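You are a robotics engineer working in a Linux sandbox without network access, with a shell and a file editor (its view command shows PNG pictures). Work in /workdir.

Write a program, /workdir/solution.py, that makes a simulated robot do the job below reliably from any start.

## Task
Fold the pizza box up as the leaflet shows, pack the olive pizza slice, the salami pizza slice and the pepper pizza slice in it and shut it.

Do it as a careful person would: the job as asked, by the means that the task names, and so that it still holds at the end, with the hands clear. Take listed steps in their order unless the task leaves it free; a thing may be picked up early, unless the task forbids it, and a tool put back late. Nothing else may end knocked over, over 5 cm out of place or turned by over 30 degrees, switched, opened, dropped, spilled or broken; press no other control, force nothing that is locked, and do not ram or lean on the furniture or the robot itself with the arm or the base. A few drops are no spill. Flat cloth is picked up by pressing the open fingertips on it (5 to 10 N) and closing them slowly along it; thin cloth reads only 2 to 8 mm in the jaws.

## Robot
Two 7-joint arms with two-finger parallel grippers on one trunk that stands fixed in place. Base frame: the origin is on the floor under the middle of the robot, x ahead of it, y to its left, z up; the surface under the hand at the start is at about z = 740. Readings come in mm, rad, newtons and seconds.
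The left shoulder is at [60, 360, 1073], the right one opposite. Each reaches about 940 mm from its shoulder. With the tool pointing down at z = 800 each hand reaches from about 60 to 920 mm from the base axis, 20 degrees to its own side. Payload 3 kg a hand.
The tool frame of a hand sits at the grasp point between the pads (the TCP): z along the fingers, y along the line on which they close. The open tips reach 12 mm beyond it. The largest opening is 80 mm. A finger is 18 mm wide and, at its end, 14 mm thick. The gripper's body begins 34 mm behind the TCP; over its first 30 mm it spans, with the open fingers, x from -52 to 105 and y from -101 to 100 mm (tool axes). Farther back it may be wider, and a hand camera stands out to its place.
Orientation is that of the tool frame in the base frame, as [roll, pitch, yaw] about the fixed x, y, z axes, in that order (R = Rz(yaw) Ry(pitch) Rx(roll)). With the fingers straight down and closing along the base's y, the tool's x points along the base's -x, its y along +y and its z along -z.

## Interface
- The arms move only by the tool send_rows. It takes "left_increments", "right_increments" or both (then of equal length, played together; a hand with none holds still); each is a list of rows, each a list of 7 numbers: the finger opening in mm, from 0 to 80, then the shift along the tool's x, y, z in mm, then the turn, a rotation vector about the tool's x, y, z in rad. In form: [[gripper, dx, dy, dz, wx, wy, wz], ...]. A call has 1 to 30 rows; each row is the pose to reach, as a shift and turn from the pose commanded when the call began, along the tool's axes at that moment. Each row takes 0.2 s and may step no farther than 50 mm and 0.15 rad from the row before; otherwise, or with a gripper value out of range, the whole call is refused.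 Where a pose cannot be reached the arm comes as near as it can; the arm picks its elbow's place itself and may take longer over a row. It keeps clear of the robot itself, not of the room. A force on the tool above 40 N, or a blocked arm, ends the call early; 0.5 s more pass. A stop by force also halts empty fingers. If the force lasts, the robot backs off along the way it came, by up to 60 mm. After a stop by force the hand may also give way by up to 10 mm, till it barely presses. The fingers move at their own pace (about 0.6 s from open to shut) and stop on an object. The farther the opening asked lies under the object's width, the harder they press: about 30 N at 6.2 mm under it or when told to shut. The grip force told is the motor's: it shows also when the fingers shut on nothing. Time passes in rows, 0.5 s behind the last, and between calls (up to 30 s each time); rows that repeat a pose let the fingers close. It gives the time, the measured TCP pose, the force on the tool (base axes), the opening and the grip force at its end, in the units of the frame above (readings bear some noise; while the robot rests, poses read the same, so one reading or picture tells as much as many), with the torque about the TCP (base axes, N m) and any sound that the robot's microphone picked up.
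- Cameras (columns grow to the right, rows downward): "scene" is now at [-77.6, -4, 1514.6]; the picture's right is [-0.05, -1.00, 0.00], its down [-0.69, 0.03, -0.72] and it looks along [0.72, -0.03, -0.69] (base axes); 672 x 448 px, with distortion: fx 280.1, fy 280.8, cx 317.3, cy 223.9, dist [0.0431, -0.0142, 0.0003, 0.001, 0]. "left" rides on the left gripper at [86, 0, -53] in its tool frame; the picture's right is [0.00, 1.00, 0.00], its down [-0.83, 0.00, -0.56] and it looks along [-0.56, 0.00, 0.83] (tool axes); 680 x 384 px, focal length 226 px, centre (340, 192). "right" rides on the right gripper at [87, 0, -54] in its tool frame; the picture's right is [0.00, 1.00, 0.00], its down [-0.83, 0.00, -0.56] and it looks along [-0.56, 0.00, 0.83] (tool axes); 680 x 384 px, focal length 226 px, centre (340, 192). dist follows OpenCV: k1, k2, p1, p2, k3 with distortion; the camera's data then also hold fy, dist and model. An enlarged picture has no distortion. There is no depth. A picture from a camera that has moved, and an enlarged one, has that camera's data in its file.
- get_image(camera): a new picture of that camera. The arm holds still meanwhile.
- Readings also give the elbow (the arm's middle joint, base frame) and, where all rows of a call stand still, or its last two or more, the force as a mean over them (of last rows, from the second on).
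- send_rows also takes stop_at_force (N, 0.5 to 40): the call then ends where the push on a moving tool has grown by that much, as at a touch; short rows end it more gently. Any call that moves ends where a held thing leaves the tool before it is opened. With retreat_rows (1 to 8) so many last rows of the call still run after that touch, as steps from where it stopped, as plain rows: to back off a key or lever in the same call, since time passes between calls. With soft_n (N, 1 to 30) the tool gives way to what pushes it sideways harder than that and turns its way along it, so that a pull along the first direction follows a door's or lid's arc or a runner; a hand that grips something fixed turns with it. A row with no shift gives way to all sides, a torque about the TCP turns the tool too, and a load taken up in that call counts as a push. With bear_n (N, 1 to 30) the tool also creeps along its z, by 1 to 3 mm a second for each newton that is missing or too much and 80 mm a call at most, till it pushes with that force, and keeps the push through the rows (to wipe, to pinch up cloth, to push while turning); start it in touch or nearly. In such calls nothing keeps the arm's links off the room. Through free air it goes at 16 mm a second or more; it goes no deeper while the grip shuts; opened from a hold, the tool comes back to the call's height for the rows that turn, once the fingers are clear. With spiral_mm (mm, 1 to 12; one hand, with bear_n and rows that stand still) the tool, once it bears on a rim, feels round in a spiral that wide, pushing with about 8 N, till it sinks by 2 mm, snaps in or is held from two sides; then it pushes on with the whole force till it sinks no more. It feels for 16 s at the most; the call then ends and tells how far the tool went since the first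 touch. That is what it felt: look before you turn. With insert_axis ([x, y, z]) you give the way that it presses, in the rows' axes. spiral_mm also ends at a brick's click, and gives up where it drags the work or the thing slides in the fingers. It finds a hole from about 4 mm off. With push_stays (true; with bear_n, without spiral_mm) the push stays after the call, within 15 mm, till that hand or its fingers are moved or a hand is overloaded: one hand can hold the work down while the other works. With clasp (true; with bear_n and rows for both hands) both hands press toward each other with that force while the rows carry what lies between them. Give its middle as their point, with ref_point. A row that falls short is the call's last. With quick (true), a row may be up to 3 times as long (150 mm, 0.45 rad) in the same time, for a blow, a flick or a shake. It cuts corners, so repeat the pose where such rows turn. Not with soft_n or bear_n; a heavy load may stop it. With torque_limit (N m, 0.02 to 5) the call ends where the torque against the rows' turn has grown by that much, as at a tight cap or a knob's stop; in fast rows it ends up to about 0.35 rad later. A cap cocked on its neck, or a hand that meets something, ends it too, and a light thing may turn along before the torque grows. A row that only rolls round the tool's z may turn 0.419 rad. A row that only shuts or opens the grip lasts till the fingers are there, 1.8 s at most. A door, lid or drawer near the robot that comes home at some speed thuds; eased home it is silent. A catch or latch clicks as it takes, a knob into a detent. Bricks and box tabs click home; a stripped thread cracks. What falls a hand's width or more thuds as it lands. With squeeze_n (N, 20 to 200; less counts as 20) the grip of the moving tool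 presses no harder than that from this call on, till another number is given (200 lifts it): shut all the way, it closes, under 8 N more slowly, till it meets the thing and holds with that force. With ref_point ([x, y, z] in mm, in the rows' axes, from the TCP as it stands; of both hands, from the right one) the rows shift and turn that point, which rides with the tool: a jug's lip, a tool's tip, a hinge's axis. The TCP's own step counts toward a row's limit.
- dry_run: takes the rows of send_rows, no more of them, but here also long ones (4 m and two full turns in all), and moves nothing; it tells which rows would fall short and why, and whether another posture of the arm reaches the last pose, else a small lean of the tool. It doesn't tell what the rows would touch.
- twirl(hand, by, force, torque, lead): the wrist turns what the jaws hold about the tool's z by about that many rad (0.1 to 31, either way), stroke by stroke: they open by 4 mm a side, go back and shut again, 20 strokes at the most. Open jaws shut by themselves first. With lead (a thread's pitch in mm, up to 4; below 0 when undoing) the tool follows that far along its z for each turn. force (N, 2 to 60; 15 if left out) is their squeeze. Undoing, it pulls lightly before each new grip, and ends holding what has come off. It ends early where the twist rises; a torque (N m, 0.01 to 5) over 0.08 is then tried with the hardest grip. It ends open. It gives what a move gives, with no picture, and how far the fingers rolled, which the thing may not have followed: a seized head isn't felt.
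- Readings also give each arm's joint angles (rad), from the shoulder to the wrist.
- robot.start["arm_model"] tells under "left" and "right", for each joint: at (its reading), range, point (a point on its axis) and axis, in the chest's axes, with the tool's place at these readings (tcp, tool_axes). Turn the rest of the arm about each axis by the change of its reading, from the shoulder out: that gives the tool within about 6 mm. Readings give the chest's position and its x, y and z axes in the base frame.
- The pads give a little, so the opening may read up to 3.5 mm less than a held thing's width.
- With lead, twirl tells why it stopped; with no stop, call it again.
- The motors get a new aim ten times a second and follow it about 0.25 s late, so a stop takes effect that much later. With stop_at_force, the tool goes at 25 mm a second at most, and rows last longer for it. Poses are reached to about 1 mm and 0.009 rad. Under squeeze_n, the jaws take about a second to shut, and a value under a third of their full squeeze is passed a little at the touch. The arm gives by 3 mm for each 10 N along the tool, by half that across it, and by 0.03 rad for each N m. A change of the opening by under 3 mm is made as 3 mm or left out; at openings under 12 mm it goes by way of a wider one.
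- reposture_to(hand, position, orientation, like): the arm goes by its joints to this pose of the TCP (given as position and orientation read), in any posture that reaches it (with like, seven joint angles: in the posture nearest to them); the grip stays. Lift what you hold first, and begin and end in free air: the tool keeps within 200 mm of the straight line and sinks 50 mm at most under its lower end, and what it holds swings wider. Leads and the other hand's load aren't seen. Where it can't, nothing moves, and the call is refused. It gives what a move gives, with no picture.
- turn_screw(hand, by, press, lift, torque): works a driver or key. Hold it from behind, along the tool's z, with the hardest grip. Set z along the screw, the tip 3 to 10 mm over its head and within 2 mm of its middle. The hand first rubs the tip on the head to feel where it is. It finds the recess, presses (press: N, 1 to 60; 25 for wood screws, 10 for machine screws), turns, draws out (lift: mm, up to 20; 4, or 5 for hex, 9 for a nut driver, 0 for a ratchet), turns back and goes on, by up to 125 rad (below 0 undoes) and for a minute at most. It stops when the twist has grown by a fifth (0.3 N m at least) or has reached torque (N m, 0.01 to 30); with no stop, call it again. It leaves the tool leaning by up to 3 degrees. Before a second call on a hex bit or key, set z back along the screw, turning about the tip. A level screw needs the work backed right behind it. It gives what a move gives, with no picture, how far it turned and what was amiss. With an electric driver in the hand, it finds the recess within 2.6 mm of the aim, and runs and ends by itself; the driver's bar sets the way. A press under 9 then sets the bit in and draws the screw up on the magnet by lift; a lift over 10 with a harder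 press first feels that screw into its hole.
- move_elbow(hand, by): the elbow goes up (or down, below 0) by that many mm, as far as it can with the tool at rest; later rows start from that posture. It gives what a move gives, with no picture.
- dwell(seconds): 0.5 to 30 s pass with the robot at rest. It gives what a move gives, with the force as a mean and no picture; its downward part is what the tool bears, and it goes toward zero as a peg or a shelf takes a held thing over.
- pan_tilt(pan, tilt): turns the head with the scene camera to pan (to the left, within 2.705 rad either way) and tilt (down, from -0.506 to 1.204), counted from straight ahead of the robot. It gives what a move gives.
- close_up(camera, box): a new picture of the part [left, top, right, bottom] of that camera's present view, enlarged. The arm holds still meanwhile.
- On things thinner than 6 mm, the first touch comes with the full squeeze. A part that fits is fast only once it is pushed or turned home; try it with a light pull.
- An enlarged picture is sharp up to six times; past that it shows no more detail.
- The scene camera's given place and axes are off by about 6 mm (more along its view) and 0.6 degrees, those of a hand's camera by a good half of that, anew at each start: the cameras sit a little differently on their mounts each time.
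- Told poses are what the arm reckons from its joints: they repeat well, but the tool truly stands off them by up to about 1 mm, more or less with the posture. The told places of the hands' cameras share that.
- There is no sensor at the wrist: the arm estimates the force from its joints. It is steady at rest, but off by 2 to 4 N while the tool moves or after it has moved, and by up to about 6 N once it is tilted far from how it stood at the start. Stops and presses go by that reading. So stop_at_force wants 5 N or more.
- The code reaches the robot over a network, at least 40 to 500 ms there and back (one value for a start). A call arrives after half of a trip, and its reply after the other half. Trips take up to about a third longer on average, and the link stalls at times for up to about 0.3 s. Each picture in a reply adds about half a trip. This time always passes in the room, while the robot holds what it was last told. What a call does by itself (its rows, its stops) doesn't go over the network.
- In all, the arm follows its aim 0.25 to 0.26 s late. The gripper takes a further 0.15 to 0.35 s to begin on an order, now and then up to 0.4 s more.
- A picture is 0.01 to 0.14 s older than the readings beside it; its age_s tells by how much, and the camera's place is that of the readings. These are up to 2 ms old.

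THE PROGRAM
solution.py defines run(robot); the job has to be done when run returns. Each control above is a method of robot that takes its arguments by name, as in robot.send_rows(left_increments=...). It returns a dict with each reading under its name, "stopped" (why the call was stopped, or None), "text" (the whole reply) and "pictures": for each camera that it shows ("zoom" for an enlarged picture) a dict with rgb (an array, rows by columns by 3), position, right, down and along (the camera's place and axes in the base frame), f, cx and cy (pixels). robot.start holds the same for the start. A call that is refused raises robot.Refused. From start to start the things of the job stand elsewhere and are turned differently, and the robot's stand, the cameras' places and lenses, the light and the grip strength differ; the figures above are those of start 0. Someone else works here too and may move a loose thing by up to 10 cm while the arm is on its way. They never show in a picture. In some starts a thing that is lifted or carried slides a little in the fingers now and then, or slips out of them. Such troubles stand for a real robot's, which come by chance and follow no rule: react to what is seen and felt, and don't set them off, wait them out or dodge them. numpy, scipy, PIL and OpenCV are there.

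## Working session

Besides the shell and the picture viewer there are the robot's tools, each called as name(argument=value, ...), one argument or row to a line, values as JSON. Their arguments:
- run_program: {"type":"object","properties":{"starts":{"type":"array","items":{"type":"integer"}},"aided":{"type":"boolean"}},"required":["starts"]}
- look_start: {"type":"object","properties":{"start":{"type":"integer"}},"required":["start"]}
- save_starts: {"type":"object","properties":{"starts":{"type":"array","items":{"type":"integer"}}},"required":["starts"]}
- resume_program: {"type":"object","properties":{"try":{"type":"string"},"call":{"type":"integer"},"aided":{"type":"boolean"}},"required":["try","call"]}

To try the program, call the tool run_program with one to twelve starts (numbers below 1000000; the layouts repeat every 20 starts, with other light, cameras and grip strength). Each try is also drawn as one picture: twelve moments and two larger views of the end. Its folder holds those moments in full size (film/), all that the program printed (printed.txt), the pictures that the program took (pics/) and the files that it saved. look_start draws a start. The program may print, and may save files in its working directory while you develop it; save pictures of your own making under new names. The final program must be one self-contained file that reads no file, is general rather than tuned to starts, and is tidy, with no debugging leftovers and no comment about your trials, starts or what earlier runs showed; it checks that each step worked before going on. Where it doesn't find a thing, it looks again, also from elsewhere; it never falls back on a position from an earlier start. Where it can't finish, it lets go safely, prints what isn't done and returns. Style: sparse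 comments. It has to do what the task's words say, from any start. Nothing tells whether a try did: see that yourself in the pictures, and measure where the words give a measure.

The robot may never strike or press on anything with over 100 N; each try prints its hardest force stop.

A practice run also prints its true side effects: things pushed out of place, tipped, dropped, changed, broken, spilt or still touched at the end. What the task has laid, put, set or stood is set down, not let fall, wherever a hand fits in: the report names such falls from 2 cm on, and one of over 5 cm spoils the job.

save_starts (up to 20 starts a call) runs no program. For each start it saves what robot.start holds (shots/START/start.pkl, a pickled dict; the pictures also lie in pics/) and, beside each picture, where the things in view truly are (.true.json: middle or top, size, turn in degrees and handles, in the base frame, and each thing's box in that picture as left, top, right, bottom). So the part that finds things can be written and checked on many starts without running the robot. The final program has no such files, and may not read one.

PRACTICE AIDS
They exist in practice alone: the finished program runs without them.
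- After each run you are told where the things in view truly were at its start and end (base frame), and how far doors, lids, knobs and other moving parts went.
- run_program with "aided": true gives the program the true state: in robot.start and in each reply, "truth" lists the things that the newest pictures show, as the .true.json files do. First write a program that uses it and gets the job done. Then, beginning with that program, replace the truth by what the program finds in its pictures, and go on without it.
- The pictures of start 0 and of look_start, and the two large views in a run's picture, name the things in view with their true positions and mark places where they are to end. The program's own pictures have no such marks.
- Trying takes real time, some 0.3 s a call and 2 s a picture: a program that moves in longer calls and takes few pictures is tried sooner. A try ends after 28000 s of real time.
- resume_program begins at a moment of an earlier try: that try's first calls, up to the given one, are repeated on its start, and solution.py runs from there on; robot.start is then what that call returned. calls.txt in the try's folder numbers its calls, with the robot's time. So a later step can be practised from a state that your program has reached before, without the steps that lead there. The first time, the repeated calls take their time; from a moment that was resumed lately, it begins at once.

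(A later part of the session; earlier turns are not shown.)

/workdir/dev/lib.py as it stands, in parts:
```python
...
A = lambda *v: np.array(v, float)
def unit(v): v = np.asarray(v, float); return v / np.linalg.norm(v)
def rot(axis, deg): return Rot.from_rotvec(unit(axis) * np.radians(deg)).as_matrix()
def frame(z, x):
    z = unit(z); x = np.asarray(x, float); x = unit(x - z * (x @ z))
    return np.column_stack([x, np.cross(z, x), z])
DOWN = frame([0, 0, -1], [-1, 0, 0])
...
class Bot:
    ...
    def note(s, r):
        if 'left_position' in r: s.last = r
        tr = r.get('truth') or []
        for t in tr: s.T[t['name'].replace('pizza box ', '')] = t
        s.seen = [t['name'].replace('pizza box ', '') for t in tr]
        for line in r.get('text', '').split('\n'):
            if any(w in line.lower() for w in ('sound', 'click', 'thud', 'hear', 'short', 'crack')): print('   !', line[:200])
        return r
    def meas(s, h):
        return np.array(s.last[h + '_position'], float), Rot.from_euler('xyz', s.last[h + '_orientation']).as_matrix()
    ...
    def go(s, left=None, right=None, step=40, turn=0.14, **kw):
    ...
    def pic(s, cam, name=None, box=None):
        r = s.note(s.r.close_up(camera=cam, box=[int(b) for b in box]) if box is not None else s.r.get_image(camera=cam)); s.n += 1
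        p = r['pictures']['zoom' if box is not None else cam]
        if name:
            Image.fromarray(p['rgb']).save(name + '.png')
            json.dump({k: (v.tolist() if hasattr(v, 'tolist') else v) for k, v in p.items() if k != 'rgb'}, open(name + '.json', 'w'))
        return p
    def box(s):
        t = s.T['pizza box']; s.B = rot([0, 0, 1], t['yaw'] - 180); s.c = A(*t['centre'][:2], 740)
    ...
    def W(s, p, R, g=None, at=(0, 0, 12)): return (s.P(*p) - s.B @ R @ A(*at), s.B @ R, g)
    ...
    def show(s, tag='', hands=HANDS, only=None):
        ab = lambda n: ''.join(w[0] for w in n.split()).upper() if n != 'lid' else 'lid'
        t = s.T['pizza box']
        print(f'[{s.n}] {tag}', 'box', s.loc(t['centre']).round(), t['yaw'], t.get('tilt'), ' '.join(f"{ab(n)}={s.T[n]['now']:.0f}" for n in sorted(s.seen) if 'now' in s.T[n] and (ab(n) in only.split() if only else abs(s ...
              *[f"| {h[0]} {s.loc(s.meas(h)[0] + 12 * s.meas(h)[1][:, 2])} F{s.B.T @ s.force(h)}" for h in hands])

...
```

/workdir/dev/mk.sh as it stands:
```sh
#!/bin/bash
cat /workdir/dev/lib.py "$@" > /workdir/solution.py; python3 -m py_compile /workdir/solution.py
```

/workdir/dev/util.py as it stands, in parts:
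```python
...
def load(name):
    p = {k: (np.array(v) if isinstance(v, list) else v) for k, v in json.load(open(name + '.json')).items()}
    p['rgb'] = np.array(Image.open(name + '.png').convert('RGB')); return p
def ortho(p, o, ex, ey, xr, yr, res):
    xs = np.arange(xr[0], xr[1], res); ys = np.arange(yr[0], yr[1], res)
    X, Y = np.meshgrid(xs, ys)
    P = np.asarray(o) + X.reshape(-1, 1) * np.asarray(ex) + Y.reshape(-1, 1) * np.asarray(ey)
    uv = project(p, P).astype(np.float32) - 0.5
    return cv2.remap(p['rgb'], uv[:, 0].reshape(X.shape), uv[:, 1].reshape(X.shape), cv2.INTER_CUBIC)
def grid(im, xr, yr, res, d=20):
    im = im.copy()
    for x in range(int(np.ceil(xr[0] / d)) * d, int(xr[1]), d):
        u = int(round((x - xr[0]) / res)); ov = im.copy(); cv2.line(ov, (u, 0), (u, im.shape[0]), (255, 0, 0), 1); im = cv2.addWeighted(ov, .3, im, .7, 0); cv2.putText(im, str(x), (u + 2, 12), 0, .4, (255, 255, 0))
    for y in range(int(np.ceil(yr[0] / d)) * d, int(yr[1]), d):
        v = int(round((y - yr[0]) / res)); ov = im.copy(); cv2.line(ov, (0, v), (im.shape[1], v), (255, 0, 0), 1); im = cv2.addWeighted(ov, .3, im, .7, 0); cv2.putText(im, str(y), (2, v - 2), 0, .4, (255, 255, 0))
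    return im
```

View /workdir/m.png

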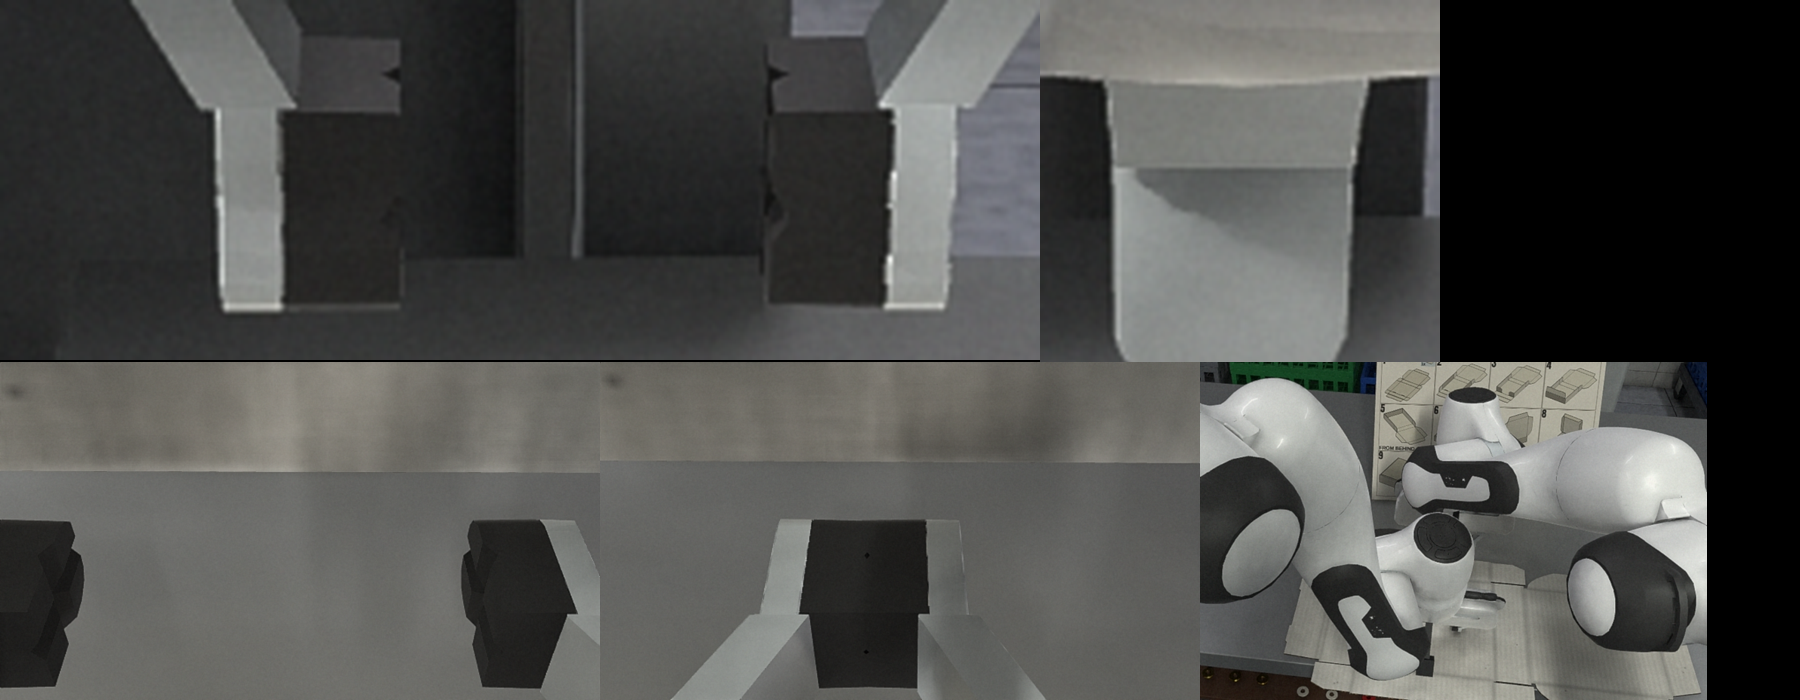

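```bash
cd /workdir; cat > dev/e5.py <<'E'

def run(robot):
    b = Bot(robot); b.box()
    RL = rot([1, 0, 0], -10) @ DOWN
    y = -30; H = ['right']
    R = rot([0, 1, 0], -45) @ frame([0, 0, -1], [1, 0, 0])
    b.go(right=[b.W((-170, -200, 200), DOWN, 0), b.W((-200, -200, 200), rot([0, 0, 1], 90) @ DOWN, 0), b.W((-200, -150, 150), R, 0)], left=[b.W((85, 60, 120), DOWN, 40)])
    b.go(left=[b.W((85, 60, 12), DOWN, 40)])
    b.go(left=[b.W((85, 60, -1), DOWN, 40)] * 2 + [b.W((60, 60, -1), DOWN, 40)], step=5)
    b.pic('scene', 's0', [250, 130, 480, 290]); b.show('drag')
    b.box()
    at = (9, 0, 12)
    def tip(a):
        t = np.radians(a); hx, hz = -101.5, 1.5
        d = A(-np.cos(t), 0, np.sin(t)); n = A(-np.sin(t), 0, -np.cos(t))
        if a < 45: p = A(hx, 0, hz) + 50 * d + 1.5 * n + 14 * R[:, 2]
        else: p = A(hx, 0, hz) + 38 * d + 1.5 * n
        return b.W((p[0], y, p[2]), R, 0, at)
    b.go(right=[b.W((-200, y, 30), R, 0), b.W((-180, y, -15), R, 0), tip(-6)]); b.pic('scene', 's1', [250, 130, 480, 290]); b.show('under', H)
    cur = -6
    for a in [0, 3, 6, 10, 20, -6, 30, 44, -6, 60, 0, 90, 20, 120, 40, 135, 40]:
        b.go(right=[tip(t) for t in np.linspace(cur, a, int(abs(a - cur) / 8) + 2)[1:]] + [tip(a)] * 3, step=8); cur = a
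        b.show(f'a{a}', H, 'RS LS')
    b.pic('scene', 's2', [250, 130, 480, 290])
    for i in range(3):
        b.note(robot.dwell(seconds=20)); b.show('wait', H, 'RS LS')
E
dev/mk.sh dev/e5.py
```

```text
(no output)
```

run_program(
  starts=[15],
  aided=true,
)

```text
start 15: the program ran to its end; ended at 125 s after 28 calls; force stops 0; side effects: pizza box is still touched; picture: runs/008_start15/film.png
truly, at the start (base frame, mm): pizza box middle [637.0, -25.0, 741.0], turned 180.0 degrees; olive pizza slice middle [870.0, 259.0, 753.0], turned 64.0 degrees; pizza box inside top [637.0, -26.0, 743.0], turned 180.0 degrees; salami pizza slice middle [792.0, 292.0, 753.0], turned 67.0 degrees; pepper pizza slice middle [715.0, 324.0, 753.0], turned 70.0 degrees; pizza box right back ear middle [509.0, -156.0, 741.0], turned to 0.0 degrees (shut 90.0, open 0.0); pizza box back wall middle [636.0, -157.0, 741.0], turned to -0.0 degrees (shut 90.0, open 0.0); pizza box right lid wing middle [519.0, -287.0, 741.0], turned to 0.0 degrees (shut 90.0, open 0.0); pizza box right side middle [509.0, -24.0, 741.0], turned to -0.0 degrees (shut 90.0, open 0.0); pizza box lid middle [636.0, -284.0, 741.0], turned to 0.0 degrees (shut 90.0, open 0.0); pizza box left back ear middle [763.0, -157.0, 741.0], turned to 0.0 degrees (shut 90.0, open 0.0); pizza box left lid wing middle [753.0, -288.0, 741.0], turned to 0.0 degrees (shut 90.0, open 0.0); pizza box inner wall middle [637.0, 165.0, 741.0], turned to 0.0 degrees (shut 90.0, open 0.0); pizza box lid flap middle [636.0, -406.0, 741.0], turned to 0.0 degrees (shut 90.0, open 0.0); pizza box left side middle [764.0, -25.0, 741.0], turned to 0.0 degrees (shut 90.0, open 0.0); pizza box right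 front ear middle [510.0, 108.0, 741.0], turned to -0.0 degrees (shut 90.0, open 0.0)
truly, at the end (base frame, mm): pizza box middle [649.0, -27.0, 741.0], turned -174.0 degrees; olive pizza slice middle [870.0, 259.0, 753.0], turned 64.0 degrees; pizza box inside top [649.0, -29.0, 743.0], turned -174.0 degrees; salami pizza slice middle [792.0, 292.0, 753.0], turned 67.0 degrees; pepper pizza slice middle [715.0, 324.0, 753.0], turned 70.0 degrees; pizza box right side middle [524.0, -40.0, 751.0], turned to 21.2 degrees (shut 90.0, open 0.0); pizza box left side middle [776.0, -13.0, 742.0], turned to 1.3 degrees (shut 90.0, open 0.0); pizza box front wall middle [635.0, 105.0, 742.0], turned to 0.7 degrees (shut 90.0, open 0.0); pizza box left front ear middle [761.0, 118.0, 742.0], turned to 0.1 degrees (shut 90.0, open 0.0); pizza box wall top middle [632.0, 133.0, 742.0], turned to -0.0 degrees (shut 90.0, open 0.0); pizza box right back ear middle [539.0, -171.0, 751.0], turned to -0.1 degrees (shut 90.0, open 0.0); pizza box inner wall middle [629.0, 162.0, 743.0], turned to -0.0 degrees (shut 90.0, open 0.0); pizza box right front ear middle [510.0, 92.0, 751.0], turned to -0.1 degrees (shut 90.0, open 0.0); pizza box back wall middle [663.0, -158.0, 742.0], turned to 0.0 degrees (shut 90.0, open 0.0); pizza box left back ear middle [789.0, -144.0, 742.0], turned to 0.1 degrees (shut 90.0, open 0.0); pizza box right lid wing middle [560.0, -301.0, 742.0], turned to -0.0 degrees (shut 90.0, open 0.0)
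truly, parts that move: pizza box right back ear turns from 90 (shut) to 0 (open) degrees: 0 at the start, -0.1 to 0 on the way, -0.1 at the end; pizza box back wall turns from 90 (shut) to 0 (open) degrees: -0 at the start, -0 to 2.3 on the way, 0 at the end; pizza box right lid wing turns from 90 (shut) to 0 (open) degrees: 0 at the start, 0 to 0 on the way, -0 at the end; pizza box right side turns from 90 (shut) to 0 (open) degrees: -0 at the start, -0 to 44.7 on the way, 21.2 at the end; pizza box lid turns from 90 (shut) to 0 (open) degrees: 0 at the start, 0 to 0 on the way, 0 at the end; pizza box left back ear turns from 90 (shut) to 0 (open) degrees: 0 at the start, 0 to 0.1 on the way, 0.1 at the end; pizza box left lid wing turns from 90 (shut) to 0 (open) degrees: 0 at the start, 0 to 0 on the way, 0 at the end; pizza box inner wall turns from 90 (shut) to 0 (open) degrees: 0 at the start, 0 to 0 on the way, -0 at the end
[5] drag box [-13.  -1.   1.] -179.0 0  | l [62.2 60.3  3.1] F[2.7 1.5 6.6] | r [-199.6 -149.2  150.4] F[-0.3 -1.6  3.8]
[7] under box [0. 0. 1.] -179.0 0  | r [-147.   -29.4  -21.4] F[-0.3 -0.6  3.8]
[8] a0 box [0. 0. 1.] -179.0 0 LS=0 RS=1 | r [-148.   -29.6  -16.1] F[-0.4 -0.5  3.2]
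[9] a3 box [0. 0. 2.] -179.0 0 LS=0 RS=3 | r [-148.   -29.6  -14. ] F[-0.  -0.7  1.9]
[10] a6 box [0. 0. 3.] -179.0 1 LS=1 RS=3 | r [-148.2  -29.7  -11. ] F[-0.2 -0.8  1.6]
[11] a10 box [0. 0. 4.] -179.0 1 LS=1 RS=4 | r [-148.   -29.7   -7.7] F[-2.1 -2.   1.3]
[12] a20 box [0. 0. 7.] -179.0 3 LS=3 RS=5 | r [-147.5  -29.8    0.4] F[-3.1 -2.9  0.8]
[13] a-6 box [0. 0. 1.] -179.0 0 LS=1 RS=1 | r [-148.   -29.9  -21.2] F[ 0.8 -1.4  3.8]
[14] a30 box [ 2. -0.  9.] -179.0 4 LS=4 RS=6 | r [-145.5  -30.5    8.4] F[-6.  -2.5  0.8]
[15] a44 box [ 4. -0. 13.] -179.0 6 LS=6 RS=9 | r [-140.   -29.5   17.8] F[-10.6  -3.3   0.7]
[16] a-6 box [ 1. -1.  1.] -179.0 0 LS=1 RS=1 | r [-148.   -29.8  -21.5] F[ 0.7 -0.9  2.8]
[17] a60 box [ 8. -0. 15.] -178.0 8 LS=8 RS=12 | r [-135.1  -30.    26.1] F[-14.2  -5.    2. ]
[18] a0 box [ 2. -1.  1.] -178.0 0 LS=1 RS=1 | r [-147.8  -29.9  -16.7] F[ 0.3 -0.8  3.7]
[19] a90 box [16.  1.  8.] -176.0 4 LS=4 RS=43 | r [-114.1  -30.2   32.6] F[-10.1  -4.    1.5]
[20] a20 box [13. -0.  1.] -176.0 0 LS=1 RS=19 | r [-145.3  -29.8    1.1] F[ 1.3 -0.4  3.6]
[21] a120 box [28. -1. 10.] -174.0 5 LS=5 RS=45 | r [-93.4 -29.6  28.4] F[-7.2 -1.2  0.7]
[22] a40 box [25. -1.  1.] -174.0 0 LS=1 RS=21 | r [-137.6  -29.9   16.1] F[ 1.3 -1.2  3.6]
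[23] a135 box [25. -1.  1.] -174.0 0 LS=1 RS=21 | r [-82.2 -29.6  23.4] F[ 0.8 -0.8  3. ]
[24] a40 box [25. -1.  1.] -174.0 0 LS=1 RS=21 | r [-137.5  -29.6   16.1] F[ 1.8 -0.9  3.5]
[25] wait box [25. -1.  1.] -174.0 0 LS=1 RS=21 | r [-137.5  -29.7   16.1] F[ 1.9 -0.9  3.4]
[25] wait box [25. -1.  1.] -174.0 0 LS=1 RS=21 | r [-137.5  -29.7   16.1] F[ 2.  -1.   3.5]
[25] wait box [25. -1.  1.] -174.0 0 LS=1 RS=21 | r [-137.5  -29.7   16.1] F[ 2.  -0.9  3.5]
```

```bash
cd /workdir
cat > dev/e6.py <<'E'

def run(robot):
    b = Bot(robot); b.box()
    y = -30; H = ['right']
    R0 = frame([1, 0, 0], [0, -1, 0])
    def hand(a, g, r=38):
        Q = rot([0, 1, 0], a)
        return b.W(A(-101.5, y, 1.5) + Q @ A(-r, 0, 0), Q @ R0, g, (0, 0, 0))
    b.go(right=[hand(90, 40, 200)], left=[b.W((20, 60, 120), DOWN, 80)])
    b.go(left=[b.W((20, 60, 12), DOWN, 80)])
    b.go(left=[b.W((20, 60, -1), DOWN, 80)] * 2 + [b.W((-10, 60, -1), DOWN, 80)] * 3 + [b.W((-10, 60, 20), DOWN, 80)], step=5)
    b.go(left=[b.W((-10, 300, 250), DOWN, 80)])
    b.pic('scene', 's0', [250, 130, 480, 290]); b.show('drag')
    b.box()
    b.go(right=[hand(a, 40, 120) for a in (60, 40, 20, 0)]); b.show('front', H); print(b.last['right_joint angles'])
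    b.go(right=[hand(0, 40)], step=15)
    cur = 0
    for a in [10, 20, 30, 45, 60, 90, 105, 120]:
        b.go(right=[hand(cur, 0)] * 5); t0 = A(*b.last['right_wrist_torque'])
        b.go(right=[hand(t, 0) for t in np.linspace(cur, a, int(abs(a - cur) / 5) + 2)[1:]] + [hand(a, 0)] * 2)
        b.show(f'a{a}', H, 'RS LS'); print('   torque', list((A(*b.last['right_wrist_torque']) - t0).round(2)), b.last['right_finger_gap'])
        b.go(right=[hand(a, 20), hand(a, 30), hand(a, 50), hand(a, 60), hand(a, 60)]); b.show('   free', [], 'RS LS')
        if a == 90: b.pic('scene', 's1', [250, 130, 480, 290])
        cur = b.T['right side']['now']; b.box()
        b.go(right=[hand(cur, 60)])
    b.pic('scene', 's2', [250, 130, 480, 290])
E
dev/mk.sh dev/e6.py
```

```text
(no output)
```

run_program(
  starts=[15],
  aided=true,
)

```text
start 15: the program ran to its end; ended at 93 s after 41 calls; force stops 9, the hardest at 100 N; side effects: pizza box right side is still touched; picture: runs/009_start15/film.png
truly, at the start (base frame, mm): pizza box middle [637.0, -25.0, 741.0], turned 180.0 degrees; olive pizza slice middle [870.0, 259.0, 753.0], turned 64.0 degrees; pizza box inside top [637.0, -26.0, 743.0], turned 180.0 degrees; salami pizza slice middle [792.0, 292.0, 753.0], turned 67.0 degrees; pepper pizza slice middle [715.0, 324.0, 753.0], turned 70.0 degrees; pizza box right back ear middle [509.0, -156.0, 741.0], turned to 0.0 degrees (shut 90.0, open 0.0); pizza box back wall middle [636.0, -157.0, 741.0], turned to -0.0 degrees (shut 90.0, open 0.0); pizza box right lid wing middle [519.0, -287.0, 741.0], turned to 0.0 degrees (shut 90.0, open 0.0); pizza box right side middle [509.0, -24.0, 741.0], turned to -0.0 degrees (shut 90.0, open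 0.0); pizza box lid middle [636.0, -284.0, 741.0], turned to 0.0 degrees (shut 90.0, open 0.0); pizza box left back ear middle [763.0, -157.0, 741.0], turned to 0.0 degrees (shut 90.0, open 0.0); pizza box left lid wing middle [753.0, -288.0, 741.0], turned to 0.0 degrees (shut 90.0, open 0.0); pizza box inner wall middle [637.0, 165.0, 741.0], turned to 0.0 degrees (shut 90.0, open 0.0); pizza box lid flap middle [636.0, -406.0, 741.0], turned to 0.0 degrees (shut 90.0, open 0.0); pizza box left side middle [764.0, -25.0, 741.0], turned to 0.0 degrees (shut 90.0, open 0.0); pizza box right front ear middle [510.0, 108.0, 741.0], turned to -0.0 degrees (shut 90.0, open 0.0)
truly, at the end (base frame, mm): pizza box middle [753.0, -25.0, 743.0], turned 178.0 degrees; olive pizza slice middle [870.0, 259.0, 753.0], turned 64.0 degrees; pizza box inside top [753.0, -26.0, 744.0], turned 178.0 degrees; salami pizza slice middle [792.0, 292.0, 753.0], turned 67.0 degrees; pepper pizza slice middle [715.0, 324.0, 753.0], turned 70.0 degrees; pizza box right side middle [626.0, -20.0, 742.0], turned to 1.2 degrees (shut 90.0, open 0.0); pizza box right back ear middle [622.0, -152.0, 742.0], turned to 0.9 degrees (shut 90.0, open 0.0); pizza box back wall middle [749.0, -157.0, 743.0], turned to 0.0 degrees (shut 90.0, open 0.0); pizza box right front ear middle [631.0, 112.0, 742.0], turned to 0.2 degrees (shut 90.0, open 0.0); pizza box front wall middle [758.0, 108.0, 743.0], turned to 0.1 degrees (shut 90.0, open 0.0); pizza box right lid wing middle [627.0, -283.0, 742.0], turned to 1.3 degrees (shut 90.0, open 0.0); pizza box wall top middle [759.0, 136.0, 743.0], turned to 0.0 degrees (shut 90.0, open 0.0); pizza box left side middle [880.0, -29.0, 745.0], turned to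 0.6 degrees (shut 90.0, open 0.0); pizza box inner wall middle [760.0, 165.0, 743.0], turned to -0.0 degrees (shut 90.0, open 0.0); pizza box lid middle [745.0, -284.0, 743.0], turned to -0.0 degrees (shut 90.0, open 0.0); pizza box left back ear middle [876.0, -161.0, 745.0], turned to -0.0 degrees (shut 90.0, open 0.0)
truly, parts that move: pizza box right back ear turns from 90 (shut) to 0 (open) degrees: 0 at the start, 0 to 0.9 on the way, 0.9 at the end; pizza box back wall turns from 90 (shut) to 0 (open) degrees: -0 at the start, -0.3 to -0 on the way, 0 at the end; pizza box right lid wing turns from 90 (shut) to 0 (open) degrees: 0 at the start, 0 to 1.3 on the way, 1.3 at the end; pizza box right side turns from 90 (shut) to 0 (open) degrees: -0 at the start, -0.6 to 58.3 on the way, 1.2 at the end; pizza box lid turns from 90 (shut) to 0 (open) degrees: 0 at the start, 0 to 0.1 on the way, -0 at the end; pizza box left back ear turns from 90 (shut) to 0 (open) degrees: 0 at the start, 0 to 0 on the way, -0 at the end; pizza box left lid wing turns from 90 (shut) to 0 (open) degrees: 0 at the start, 0 to 0 on the way, 0 at the end; pizza box inner wall turns from 90 (shut) to 0 (open) degrees: 0 at the start, 0 to 0 on the way, -0 at the end
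. -0.  1.] -179.0 0 LS=1 RS=58 | r [-113.9  -29.9   26.1] F[-1.6 -2.5  6.1]
   torque [np.float64(0.1), np.float64(-0.52), np.float64(0.02)] 2.9
[26]    free box [15. -0.  2.] -180.0 0 LS=1 RS=28
   stopped: stopped in row 4 (right hand): the force on the tool passed its limit at 65 N (the readings are from after the stop); the commanded pose is now the measured one
   stopped: stopped in row 4 (right hand): the force on the tool passed its limit at 48 N (the readings are from after the stop); the commanded pose is now the measured one
   stopped: stopped in row 3 (right hand): the force on the tool passed its limit at 51 N (the readings are from after the stop); the commanded pose is now the measured one
[29] a90 box [-4.  0.  1.] 180.0 0 LS=1 RS=11 | r [-143.2  -28.7    5.5] F[-3.3 -1.2 17.1]
   torque [np.float64(0.1), np.float64(-0.75), np.float64(-0.11)] 8.4
[30]    free box [39. -4.  2.] 178.0 0 LS=1 RS=20
   stopped: stopped in row 6 (right hand): the force on the tool passed its limit at 56 N (the readings are from after the stop); the commanded pose is now the measured one
   stopped: stopped in row 6 (right hand): the force on the tool passed its limit at 100 N (the readings are from after the stop); the commanded pose is now the measured one
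   stopped: stopped in row 18 (right hand): the held thing left the tool; the commanded pose is now the measured one
[34] a105 box [62.  4.  2.] 178.0 0 LS=1 RS=22 | r [-94.8 -30.5  25.5] F[-0.2 -0.6 -0.9]
   torque [np.float64(0.15), np.float64(-0.51), np.float64(0.04)] 0.0
[35]    free box [62.  4.  2.] 178.0 0 LS=1 RS=22
   stopped: stopped in row 8 (right hand): the force on the tool passed its limit at 64 N (the readings are from after the stop); the commanded pose is now the measured one
   stopped: stopped in row 4 (right hand): the force on the tool passed its limit at 57 N (the readings are from after the stop); the commanded pose is now the measured one
   stopped: stopped in row 3 (right hand): the force on the tool passed its limit at 64 N (the readings are from after the stop); the commanded pose is now the measured one
[38] a120 box [0. 0. 2.] 178.0 0 LS=1 RS=22 | r [-144.5  -26.3   34.6] F[ 0.5 -0.2  4. ]
   torque [np.float64(-0.07), np.float64(-0.02), np.float64(-0.05)] 0.0
[39]    free box [7. 0. 1.] 178.0 0 LS=1 RS=21
   stopped: stopped in row 11 (right hand): the force on the tool passed its limit at 70 N (the readings are from after the stop); the commanded pose is now the measured one
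```

```bash
cd /workdir; head -22 runs/009_start15/printed.txt | sed 's/np.float64//g' | cut -c1-170
```

```text
[5] drag box [-19.   0.   2.] -179.0 0  | l [-10.4 299.5 249.6] F[-1.7  0.3 -1.7] | r [-101.   -29.6  189.8] F[0.5 0.3 0.4]
   ! right hand out of reach, approached as far as the arm can: row 13 (row 13: the arm would meet the robot's body; short by 16.0 mm and 0.122 rad)
[6] front box [0. 0. 2.] -179.0 0  | r [-207.4  -29.3   15.9] F[ 1.4 -0.7  6.1]
[1.182, 0.71, -0.052, 2.473, -2.03, 1.422, 1.625]
   ! right hand out of reach, approached as far as the arm can: row 1 (row 1: the arm would meet the robot's body; short by 9.0 mm and 0.017 rad)
   ! right hand out of reach, approached as far as the arm can: row 1 (row 1: the arm would meet the robot's body; short by 38.0 mm and 0.07 rad)
   ! right hand out of reach, approached as far as the arm can: row 1 (row 1: the arm would meet the robot's body; short by 37.0 mm and 0.035 rad)
[9] a10 box [0. 0. 2.] -179.0 0 RS=0 | r [-201.8  -29.8   14.8] F[ 1.1 -1.5  6. ]
   torque [(0.02), (-0.02), (0.04)] 0.0
[10]    free box [ 9. -1.  2.] -180.0 0 LS=0 RS=-1
[13] a20 box [0. 1. 2.] -179.0 0 LS=1 RS=18 | r [-126.2  -30.4   10.6] F[ 0.5 -1.8  6.3]
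   torque [(0.04), (-0.25), (-0.01)] 2.9
[14]    free box [-1.  1.  2.] -179.0 0 LS=1 RS=4
[17] a30 box [0. 1. 2.] -179.0 1 LS=1 RS=28 | r [-124.   -29.9   15. ] F[ 1.  -1.7  3.9]
   torque [(-0.04), (-0.45), (-0.06)] 2.9
[18]    free box [0. 1. 2.] -179.0 0 LS=1 RS=10
[21] a45 box [ 2. -0.  2.] -179.0 0 LS=1 RS=43 | r [-119.1  -30.    20.5] F[ 0.5 -0.9  3.6]
   torque [(-0.1), (-0.58), (-0.04)] 2.9
[22]    free box [ 6. -0.  2.] -179.0 0 LS=1 RS=19
[25] a60 box [ 3. -0.  1.] -179.0 0 LS=1 RS=58 | r [-113.9  -29.9   26.1] F[-1.6 -2.5  6.1]
   torque [(0.1), (-0.52), (0.02)] 2.9
[26]    free box [15. -0.  2.] -180.0 0 LS=1 RS=28
```

```bash
cd /workdir
cat > dev/e3.py <<'E'

def straddle(b, xi, zi, xo, zo, y):
    d = A(xo - xi, 0, zo - zi); g = np.linalg.norm(d); ey = d / g
    R = np.column_stack([A(0, 1, 0), ey, np.cross(A(0, 1, 0), ey)])
    return b.W(((xi + xo) / 2, y, (zi + zo) / 2), R, min(80, g))

def run(robot):
    b = Bot(robot); b.box(); y = -30; H = ['right']
    def sh(t): b.show(t, H, 'LS'); print('      ', b.last['right_finger_gap'], b.last['right_finger_force'], b.last['right_wrist_torque'], 'tilt', np.degrees(b.meas('right')[1][2, 1]).round(1))
    b.go(right=[straddle(b, 75, 120, 155, 118.5, y)])
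    b.pic('scene', 's0', [250, 130, 480, 290])
    for dz in (2.6, 3.4):
        b.box()
        b.go(right=[straddle(b, 76, 12, 156, 12 - dz, y)] * 3); sh('above')
        z = -3
        b.go(right=[straddle(b, 76, z, 156, z - dz, y)] * 2, step=3); sh('hold')
        b.go(right=[straddle(b, 78, z, 154, z - dz, y), straddle(b, 80, z, 152, z - dz, y)] + [straddle(b, 82, z, 150, z - dz * 68 / 80, y)] * 3, step=3); sh('close')
        for xi, a in [(85, 4), (88, 10), (91, 18), (93, 26), (94, 36)]:
            t = np.radians(a)
            b.go(right=[straddle(b, xi, z, 101.5 + 48.5 * np.cos(t), 50 * np.sin(t) + z - dz * .8, y)] * 2, step=3); sh(f'a{a}')
        b.pic('right', f'r{dz}')
        b.go(right=[(b.cmd['right'][0] + A(0, 0, 30), None, None)], step=5)
        b.go(right=[straddle(b, 80, 60, 160, 60, y)] * 2, step=5); b.pic('scene', 's0', [250, 130, 480, 290]); sh('release')
        if b.T['left side']['now'] > 3: break
E
dev/mk.sh dev/e3.py
```

```text
(no output)
```

run_program(
  starts=[15],
  aided=true,
)

```text
start 15: the program ran to its end; ended at 39 s after 26 calls; force stops 0; side effects: none; picture: runs/010_start15/film.png
truly, at the start (base frame, mm): pizza box middle [637.0, -25.0, 741.0], turned 180.0 degrees; olive pizza slice middle [870.0, 259.0, 753.0], turned 64.0 degrees; pizza box inside top [637.0, -26.0, 743.0], turned 180.0 degrees; salami pizza slice middle [792.0, 292.0, 753.0], turned 67.0 degrees; pepper pizza slice middle [715.0, 324.0, 753.0], turned 70.0 degrees; pizza box right back ear middle [509.0, -156.0, 741.0], turned to 0.0 degrees (shut 90.0, open 0.0); pizza box back wall middle [636.0, -157.0, 741.0], turned to -0.0 degrees (shut 90.0, open 0.0); pizza box right lid wing middle [519.0, -287.0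, 741.0], turned to 0.0 degrees (shut 90.0, open 0.0); pizza box right side middle [509.0, -24.0, 741.0], turned to -0.0 degrees (shut 90.0, open 0.0); pizza box lid middle [636.0, -284.0, 741.0], turned to 0.0 degrees (shut 90.0, open 0.0); pizza box left back ear middle [763.0, -157.0, 741.0], turned to 0.0 degrees (shut 90.0, open 0.0); pizza box left lid wing middle [753.0, -288.0, 741.0], turned to 0.0 degrees (shut 90.0, open 0.0); pizza box inner wall middle [637.0, 165.0, 741.0], turned to 0.0 degrees (shut 90.0, open 0.0); pizza box lid flap middle [636.0, -406.0, 741.0], turned to 0.0 degrees (shut 90.0, open 0.0); pizza box left side middle [764.0, -25.0, 741.0], turned to 0.0 degrees (shut 90.0, open 0.0); pizza box right front ear middle [510.0, 108.0, 741.0], turned to -0.0 degrees (shut 90.0, open 0.0)
truly, at the end (base frame, mm): pizza box middle [651.0, -25.0, 742.0], turned -179.0 degrees; olive pizza slice middle [870.0, 259.0, 753.0], turned 64.0 degrees; pizza box inside top [651.0, -27.0, 743.0], turned -179.0 degrees; salami pizza slice middle [792.0, 292.0, 753.0], turned 67.0 degrees; pepper pizza slice middle [715.0, 324.0, 753.0], turned 70.0 degrees; pizza box left side middle [778.0, -22.0, 742.0], turned to 1.3 degrees (shut 90.0, open 0.0); pizza box left back ear middle [780.0, -154.0, 742.0], turned to 0.1 degrees (shut 90.0, open 0.0); pizza box back wall middle [654.0, -157.0, 741.0], turned to -0.0 degrees (shut 90.0, open 0.0); pizza box left front ear middle [775.0, 110.0, 742.0], turned to -0.0 degrees (shut 90.0, open 0.0); pizza box front wall middle [648.0, 107.0, 742.0], turned to 0.1 degrees (shut 90.0, open 0.0); pizza box wall top middle [648.0, 136.0, 742.0], turned to -0.0 degrees (shut 90.0, open 0.0); pizza box left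 lid wing middle [773.0, -285.0, 742.0], turned to 0.0 degrees (shut 90.0, open 0.0); pizza box leaflet middle [1018.0, -107.0, 873.0], turned -85.0 degrees; pizza box right side middle [524.0, -27.0, 742.0], turned to 0.0 degrees (shut 90.0, open 0.0); pizza box inner wall middle [647.0, 165.0, 742.0], turned to 0.0 degrees (shut 90.0, open 0.0); pizza box lid middle [656.0, -284.0, 741.0], turned to 0.0 degrees (shut 90.0, open 0.0)
truly, parts that move: pizza box right back ear turns from 90 (shut) to 0 (open) degrees: 0 at the start, 0 to 0 on the way, 0 at the end; pizza box back wall turns from 90 (shut) to 0 (open) degrees: -0 at the start, -0 to -0 on the way, -0 at the end; pizza box right lid wing turns from 90 (shut) to 0 (open) degrees: 0 at the start, 0 to 0 on the way, 0 at the end; pizza box right side turns from 90 (shut) to 0 (open) degrees: -0 at the start, -0 to -0 on the way, 0 at the end; pizza box lid turns from 90 (shut) to 0 (open) degrees: 0 at the start, 0 to 0 on the way, 0 at the end; pizza box left back ear turns from 90 (shut) to 0 (open) degrees: 0 at the start, 0 to 0.1 on the way, 0.1 at the end; pizza box left lid wing turns from 90 (shut) to 0 (open) degrees: 0 at the start, 0 to 0 on the way, 0 at the end; pizza box inner wall turns from 90 (shut) to 0 (open) degrees: 0 at the start, 0 to 0 on the way, 0 at the end
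[3] above box [0. 0. 1.] 180.0 0 LS=0 | r [116.3 -30.5  10.9] F[0.6 0.2 0.1]
       80.0 0.1 [-0.18, 0.13, 0.03] tilt -2.0
[4] hold box [0. 1. 1.] 180.0 0 LS=0 | r [116.8 -29.5   2.2] F[-1.9 -2.2  9.9]
       80.0 0.1 [-0.14, 0.14, 0.04] tilt -1.7
[5] close box [0. 1. 1.] -180.0 0 LS=0 | r [118.  -29.3   2. ] F[ 0.  -0.8  8.7]
       68.2 2.3 [-0.19, 0.24, 0.07] tilt -1.9
[6] a4 box [-1.  1.  1.] -180.0 0 LS=1 | r [118.3 -29.1   3.8] F[-1.5 -0.6 10.2]
       65.4 0.3 [-0.09, 0.35, -0.04] tilt 0.9
[7] a10 box [1. 0. 1.] -180.0 0 LS=1 | r [118.6 -29.2   6.9] F[-3.8  0.  10.2]
       61.6 1.2 [-0.2, 0.39, -0.1] tilt 5.5
[8] a18 box [4. 1. 1.] -180.0 0 LS=1 | r [119.5 -28.8  11.2] F[-4.6 -0.5 12.7]
       58.7 0.7 [-0.15, 0.49, -0.08] tilt 12.4
[9] a26 box [6. 1. 1.] -179.0 0 LS=1 | r [119.1 -28.4  16.1] F[-5.5 -0.4 15.9]
       55.7 0.2 [-0.12, 0.67, -0.03] tilt 19.7
[10] a36 box [7. 1. 1.] -179.0 0 LS=1 | r [116.8 -28.3  21.7] F[-6.8 -1.  20.1]
       55.3 0.1 [-0.14, 0.79, 0.08] tilt 28.1
[14] release box [7. 0. 2.] -179.0 0 LS=1 | r [120.  -29.7  60. ] F[-0.6 -0.4  0.4]
       79.6 0.0 [0.03, 0.0, 0.06] tilt 0.1
[15] above box [0. 0. 2.] -179.0 0 LS=1 | r [115.6 -30.3  10.1] F[ 0.3 -0.5  0.1]
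       79.6 0.0 [-0.04, 0.09, 0.16] tilt -2.2
[16] hold box [ 1. -0.  1.] -179.0 0 LS=1 | r [117.  -30.2   1.9] F[-6.4 -3.8 13.1]
       79.2 0.0 [-0.06, -0.05, 0.21] tilt -1.7
[17] close box [ 1. -0.  1.] -179.0 0 LS=0 | r [118.5 -29.7   2.2] F[ 1.4 -2.  10. ]
       68.8 3.8 [-0.01, 0.03, 0.22] tilt -1.9
[18] a4 box [-1.  0.  1.] -179.0 0 LS=1 | r [118.7 -29.7   3.4] F[-0.7 -1.8 10.4]
       64.8 0.3 [0.02, 0.38, 0.15] tilt 0.3
[19] a10 box [ 1. -0.  1.] -179.0 0 LS=1 | r [119.5 -29.1   6.2] F[-0.7 -0.4  9.9]
       61.6 0.0 [-0.07, 0.5, 0.02] tilt 4.9
[20] a18 box [ 4. -0.  1.] -179.0 0 LS=1 | r [120.  -29.   11.1] F[-2.1 -1.  12.6]
       57.6 0.0 [0.0, 0.55, 0.03] tilt 12.1
[21] a26 box [ 6. -0.  1.] -179.0 0 LS=1 | r [119.  -28.9  15.6] F[-3.7 -0.7 14.9]
       54.3 0.1 [-0.02, 0.69, -0.04] tilt 19.1
[22] a36 box [ 7. -0.  1.] -179.0 0 LS=1 | r [116.8 -28.8  21.1] F[-4.6 -1.6 20.3]
       54.0 0.0 [-0.08, 0.84, -0.01] tilt 27.7
[26] release box [ 7. -0.  2.] -179.0 0 LS=1 | r [119.9 -29.9  59.5] F[-0.1  0.  -0.4]
       79.4 0.0 [-0.11, 0.05, 0.09] tilt 0.0
```

```bash
cd /workdir
cat > dev/kin.py <<'E'
import pickle
exec(open('/workdir/dev/util.py').read())
AM = pickle.load(open('/workdir/shots/0/start.pkl', 'rb'))['arm_model']
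def fk(h, q):
    m = AM[h]; R = np.eye(3); t = np.zeros(3); P = []; Ax = []
    for p, a, q0, qi in zip(m['point'], m['axis'], m['at'], q):
        p = np.array(p); a = unit(a); P.append(R @ p + t); Ax.append(R @ a)
        Q = Rot.from_rotvec(a * (qi - q0)).as_matrix()
        t = R @ (p - Q @ p) + t; R = R @ Q
    o = A(0, 0, 1073)
    return R @ np.array(m['tcp']) + t + o, R @ np.array(m['tool_axes']).T, np.array(P) + o, np.array(Ax)
def ik(h, p, R, q=None, it=120):
    m = AM[h]; lim = np.array(m['range']); q = np.array(m['at'] if q is None else q); q0 = np.array(m['at'])
    for i in range(it):
        p1, R1, P, Ax = fk(h, q)
        e = np.r_[(p - p1) / 300, Rot.from_matrix(R @ R1.T).as_rotvec()]
        J = np.vstack([np.cross(Ax, p1 - P).T / 300, Ax.T])
        Ji = J.T @ np.linalg.inv(J @ J.T + 1e-3 * np.eye(6))
        g = (np.clip(lim[:, 0] + .35 - q, 0, 9) - np.clip(q - lim[:, 1] + .35, 0, 9)) + .02 * (q0 - q) * (i < it - 20)
        dq = Ji @ e + (np.eye(7) - Ji @ J) @ g * (i < it - 10)
        q = np.clip(q + dq * min(1, .2 / (np.abs(dq).max() + 1e-9)), lim[:, 0], lim[:, 1])
    p1, R1, P, Ax = fk(h, q)
    return q, np.linalg.norm(p - p1), np.linalg.norm(Rot.from_matrix(R @ R1.T).as_rotvec()), P
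E
python3 - <<'E'
exec(open('/workdir/dev/kin.py').read())
np.set_printoptions(precision=2)
def wall(s,a,y,t,r=38,flip=False):
    Q=rot([0,1,0],-s*a); d=Q@A(s,0,0)
    z=-d*np.cos(np.radians(t))-A(0,1,0)*np.sin(np.radians(t))
    return A(s*101.5,y,1.5)+r*d, frame(z,A(0,-1 if flip else 1,0))
c=A(610,-160,740)
for t in (0,25):
  q=None
  for a in (90,60,30,0,60,120):
    p,R=wall(-1,a,70,t); q,e,er,P=ik('left',c+p,R,q); print('L',t,a,q,round(e),round(er,2),P[3].round(),P[4].round())
q=None
for beta,a in ((60,0),(40,30),(20,60),(0,90),(0,120)):
    p,R=wall(1,a,-70,-15,flip=True); Q=rot([0,1,0],-beta); h=A(-101.5,0,1.5)
    q,e,er,P=ik('right',c+h+Q@(p-h),Q@R,q); print('R',beta,a,q,round(e),round(er,2),P[3].round(),P[4].round())
E
python3 - <<'E'
exec(open('/workdir/dev/util.py').read())
import pickle,glob
W=Image.new('RGB',(5*400,4*250))
for s in range(20):
    st=pickle.load(open(f'/workdir/shots/{s}/start.pkl','rb'))
    im=ortho(st['pictures']['scene'],A(0,0,740),[0,-1,0],[-1,0,0],(-800,800),(-1300,-300),4)
    W.paste(Image.fromarray(grid(im,(-800,800),(-1300,-300),4,250)),((s%5)*400,(s//5)*250))
W.save('/workdir/m.png')
E
```

```text
L 0 90 [ 0.46  0.74  0.33  1.84 -0.38  0.62 -0.54] 0 0.0 [ 290.  215. 1254.] [463. -15. 987.]
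L 0 60 [ 0.85  0.66 -0.06  1.99 -1.25  0.36  0.41] 0 0.0 [ 234.  167. 1271.] [416.  -9. 971.]
L 0 30 [ 0.84  0.73  0.15  2.03 -1.95  0.95  1.1 ] 0 0.0 [ 233.  150. 1254.] [336. -50. 932.]
L 0 0 [ 1.15  0.98 -0.02  1.93 -1.99  1.46  1.36] 0 0.0 [ 188.   80. 1182.] [263. -72. 828.]
L 0 60 [ 0.73  0.67  0.08  1.98 -1.34  0.42  0.44] 0 0.0 [ 250.  182. 1270.] [419. -11. 973.]
L 0 120 [ 0.36  1.02  0.44  1.34 -0.06  1.25 -0.86] 0 0.0 [ 336.  219. 1174.] [573. -33. 987.]
L 25 90 [ 0.1   0.83  0.61  2.04 -0.32  0.16 -0.77] 0 0.0 [ 332.  284. 1237.] [447.  55. 940.]
L 25 60 [ 0.95  0.76 -0.15  2.21 -0.05 -0.49 -0.76] 0 0.0 [ 230.  141. 1245.] [357.  55. 883.]
L 25 30 [ 1.92  1.51 -0.97  2.22  0.17 -0.58 -0.02] 40 0.18 [  14.   38. 1047.] [342.  79. 835.]
L 25 0 [ 2.03  1.73 -0.85  1.86  1.26 -0.58 -0.8 ] 44 0.26 [-20.  61. 970.] [275.  -8. 720.]
L 25 60 [ 0.96  0.76 -0.15  2.21 -0.05 -0.49 -0.75] 0 0.0 [ 230.  141. 1245.] [357.  56. 883.]
L 25 120 [ 0.04  1.01  0.69  1.67  0.09  0.81 -1.  ] 0 0.0 [ 359.  296. 1188.] [547.  40. 957.]
R 60 0 [-0.1   0.54  0.26  1.63  0.21  1.47 -1.41] 0 0.0 [ 291. -362. 1304.] [ 652. -297. 1164.]
R 40 30 [-0.15  0.63  0.33  1.6   0.12  1.24 -1.43] 0 0.0 [ 311. -371. 1281.] [ 662. -296. 1122.]
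R 20 60 [-0.2   0.73  0.39  1.65  0.03  0.94 -1.45] 0 0.0 [ 328. -381. 1258.] [ 654. -294. 1058.]
R 0 90 [-0.28  0.84  0.47  1.76 -0.15  0.6  -1.4 ] 0 0.0 [ 344. -403. 1229.] [ 625. -298.  976.]
R 0 120 [-0.06  0.79  0.1   2.02 -0.84 -0.27 -0.78] 0 0.0 [ 342. -369. 1237.] [ 547. -344.  903.]
```

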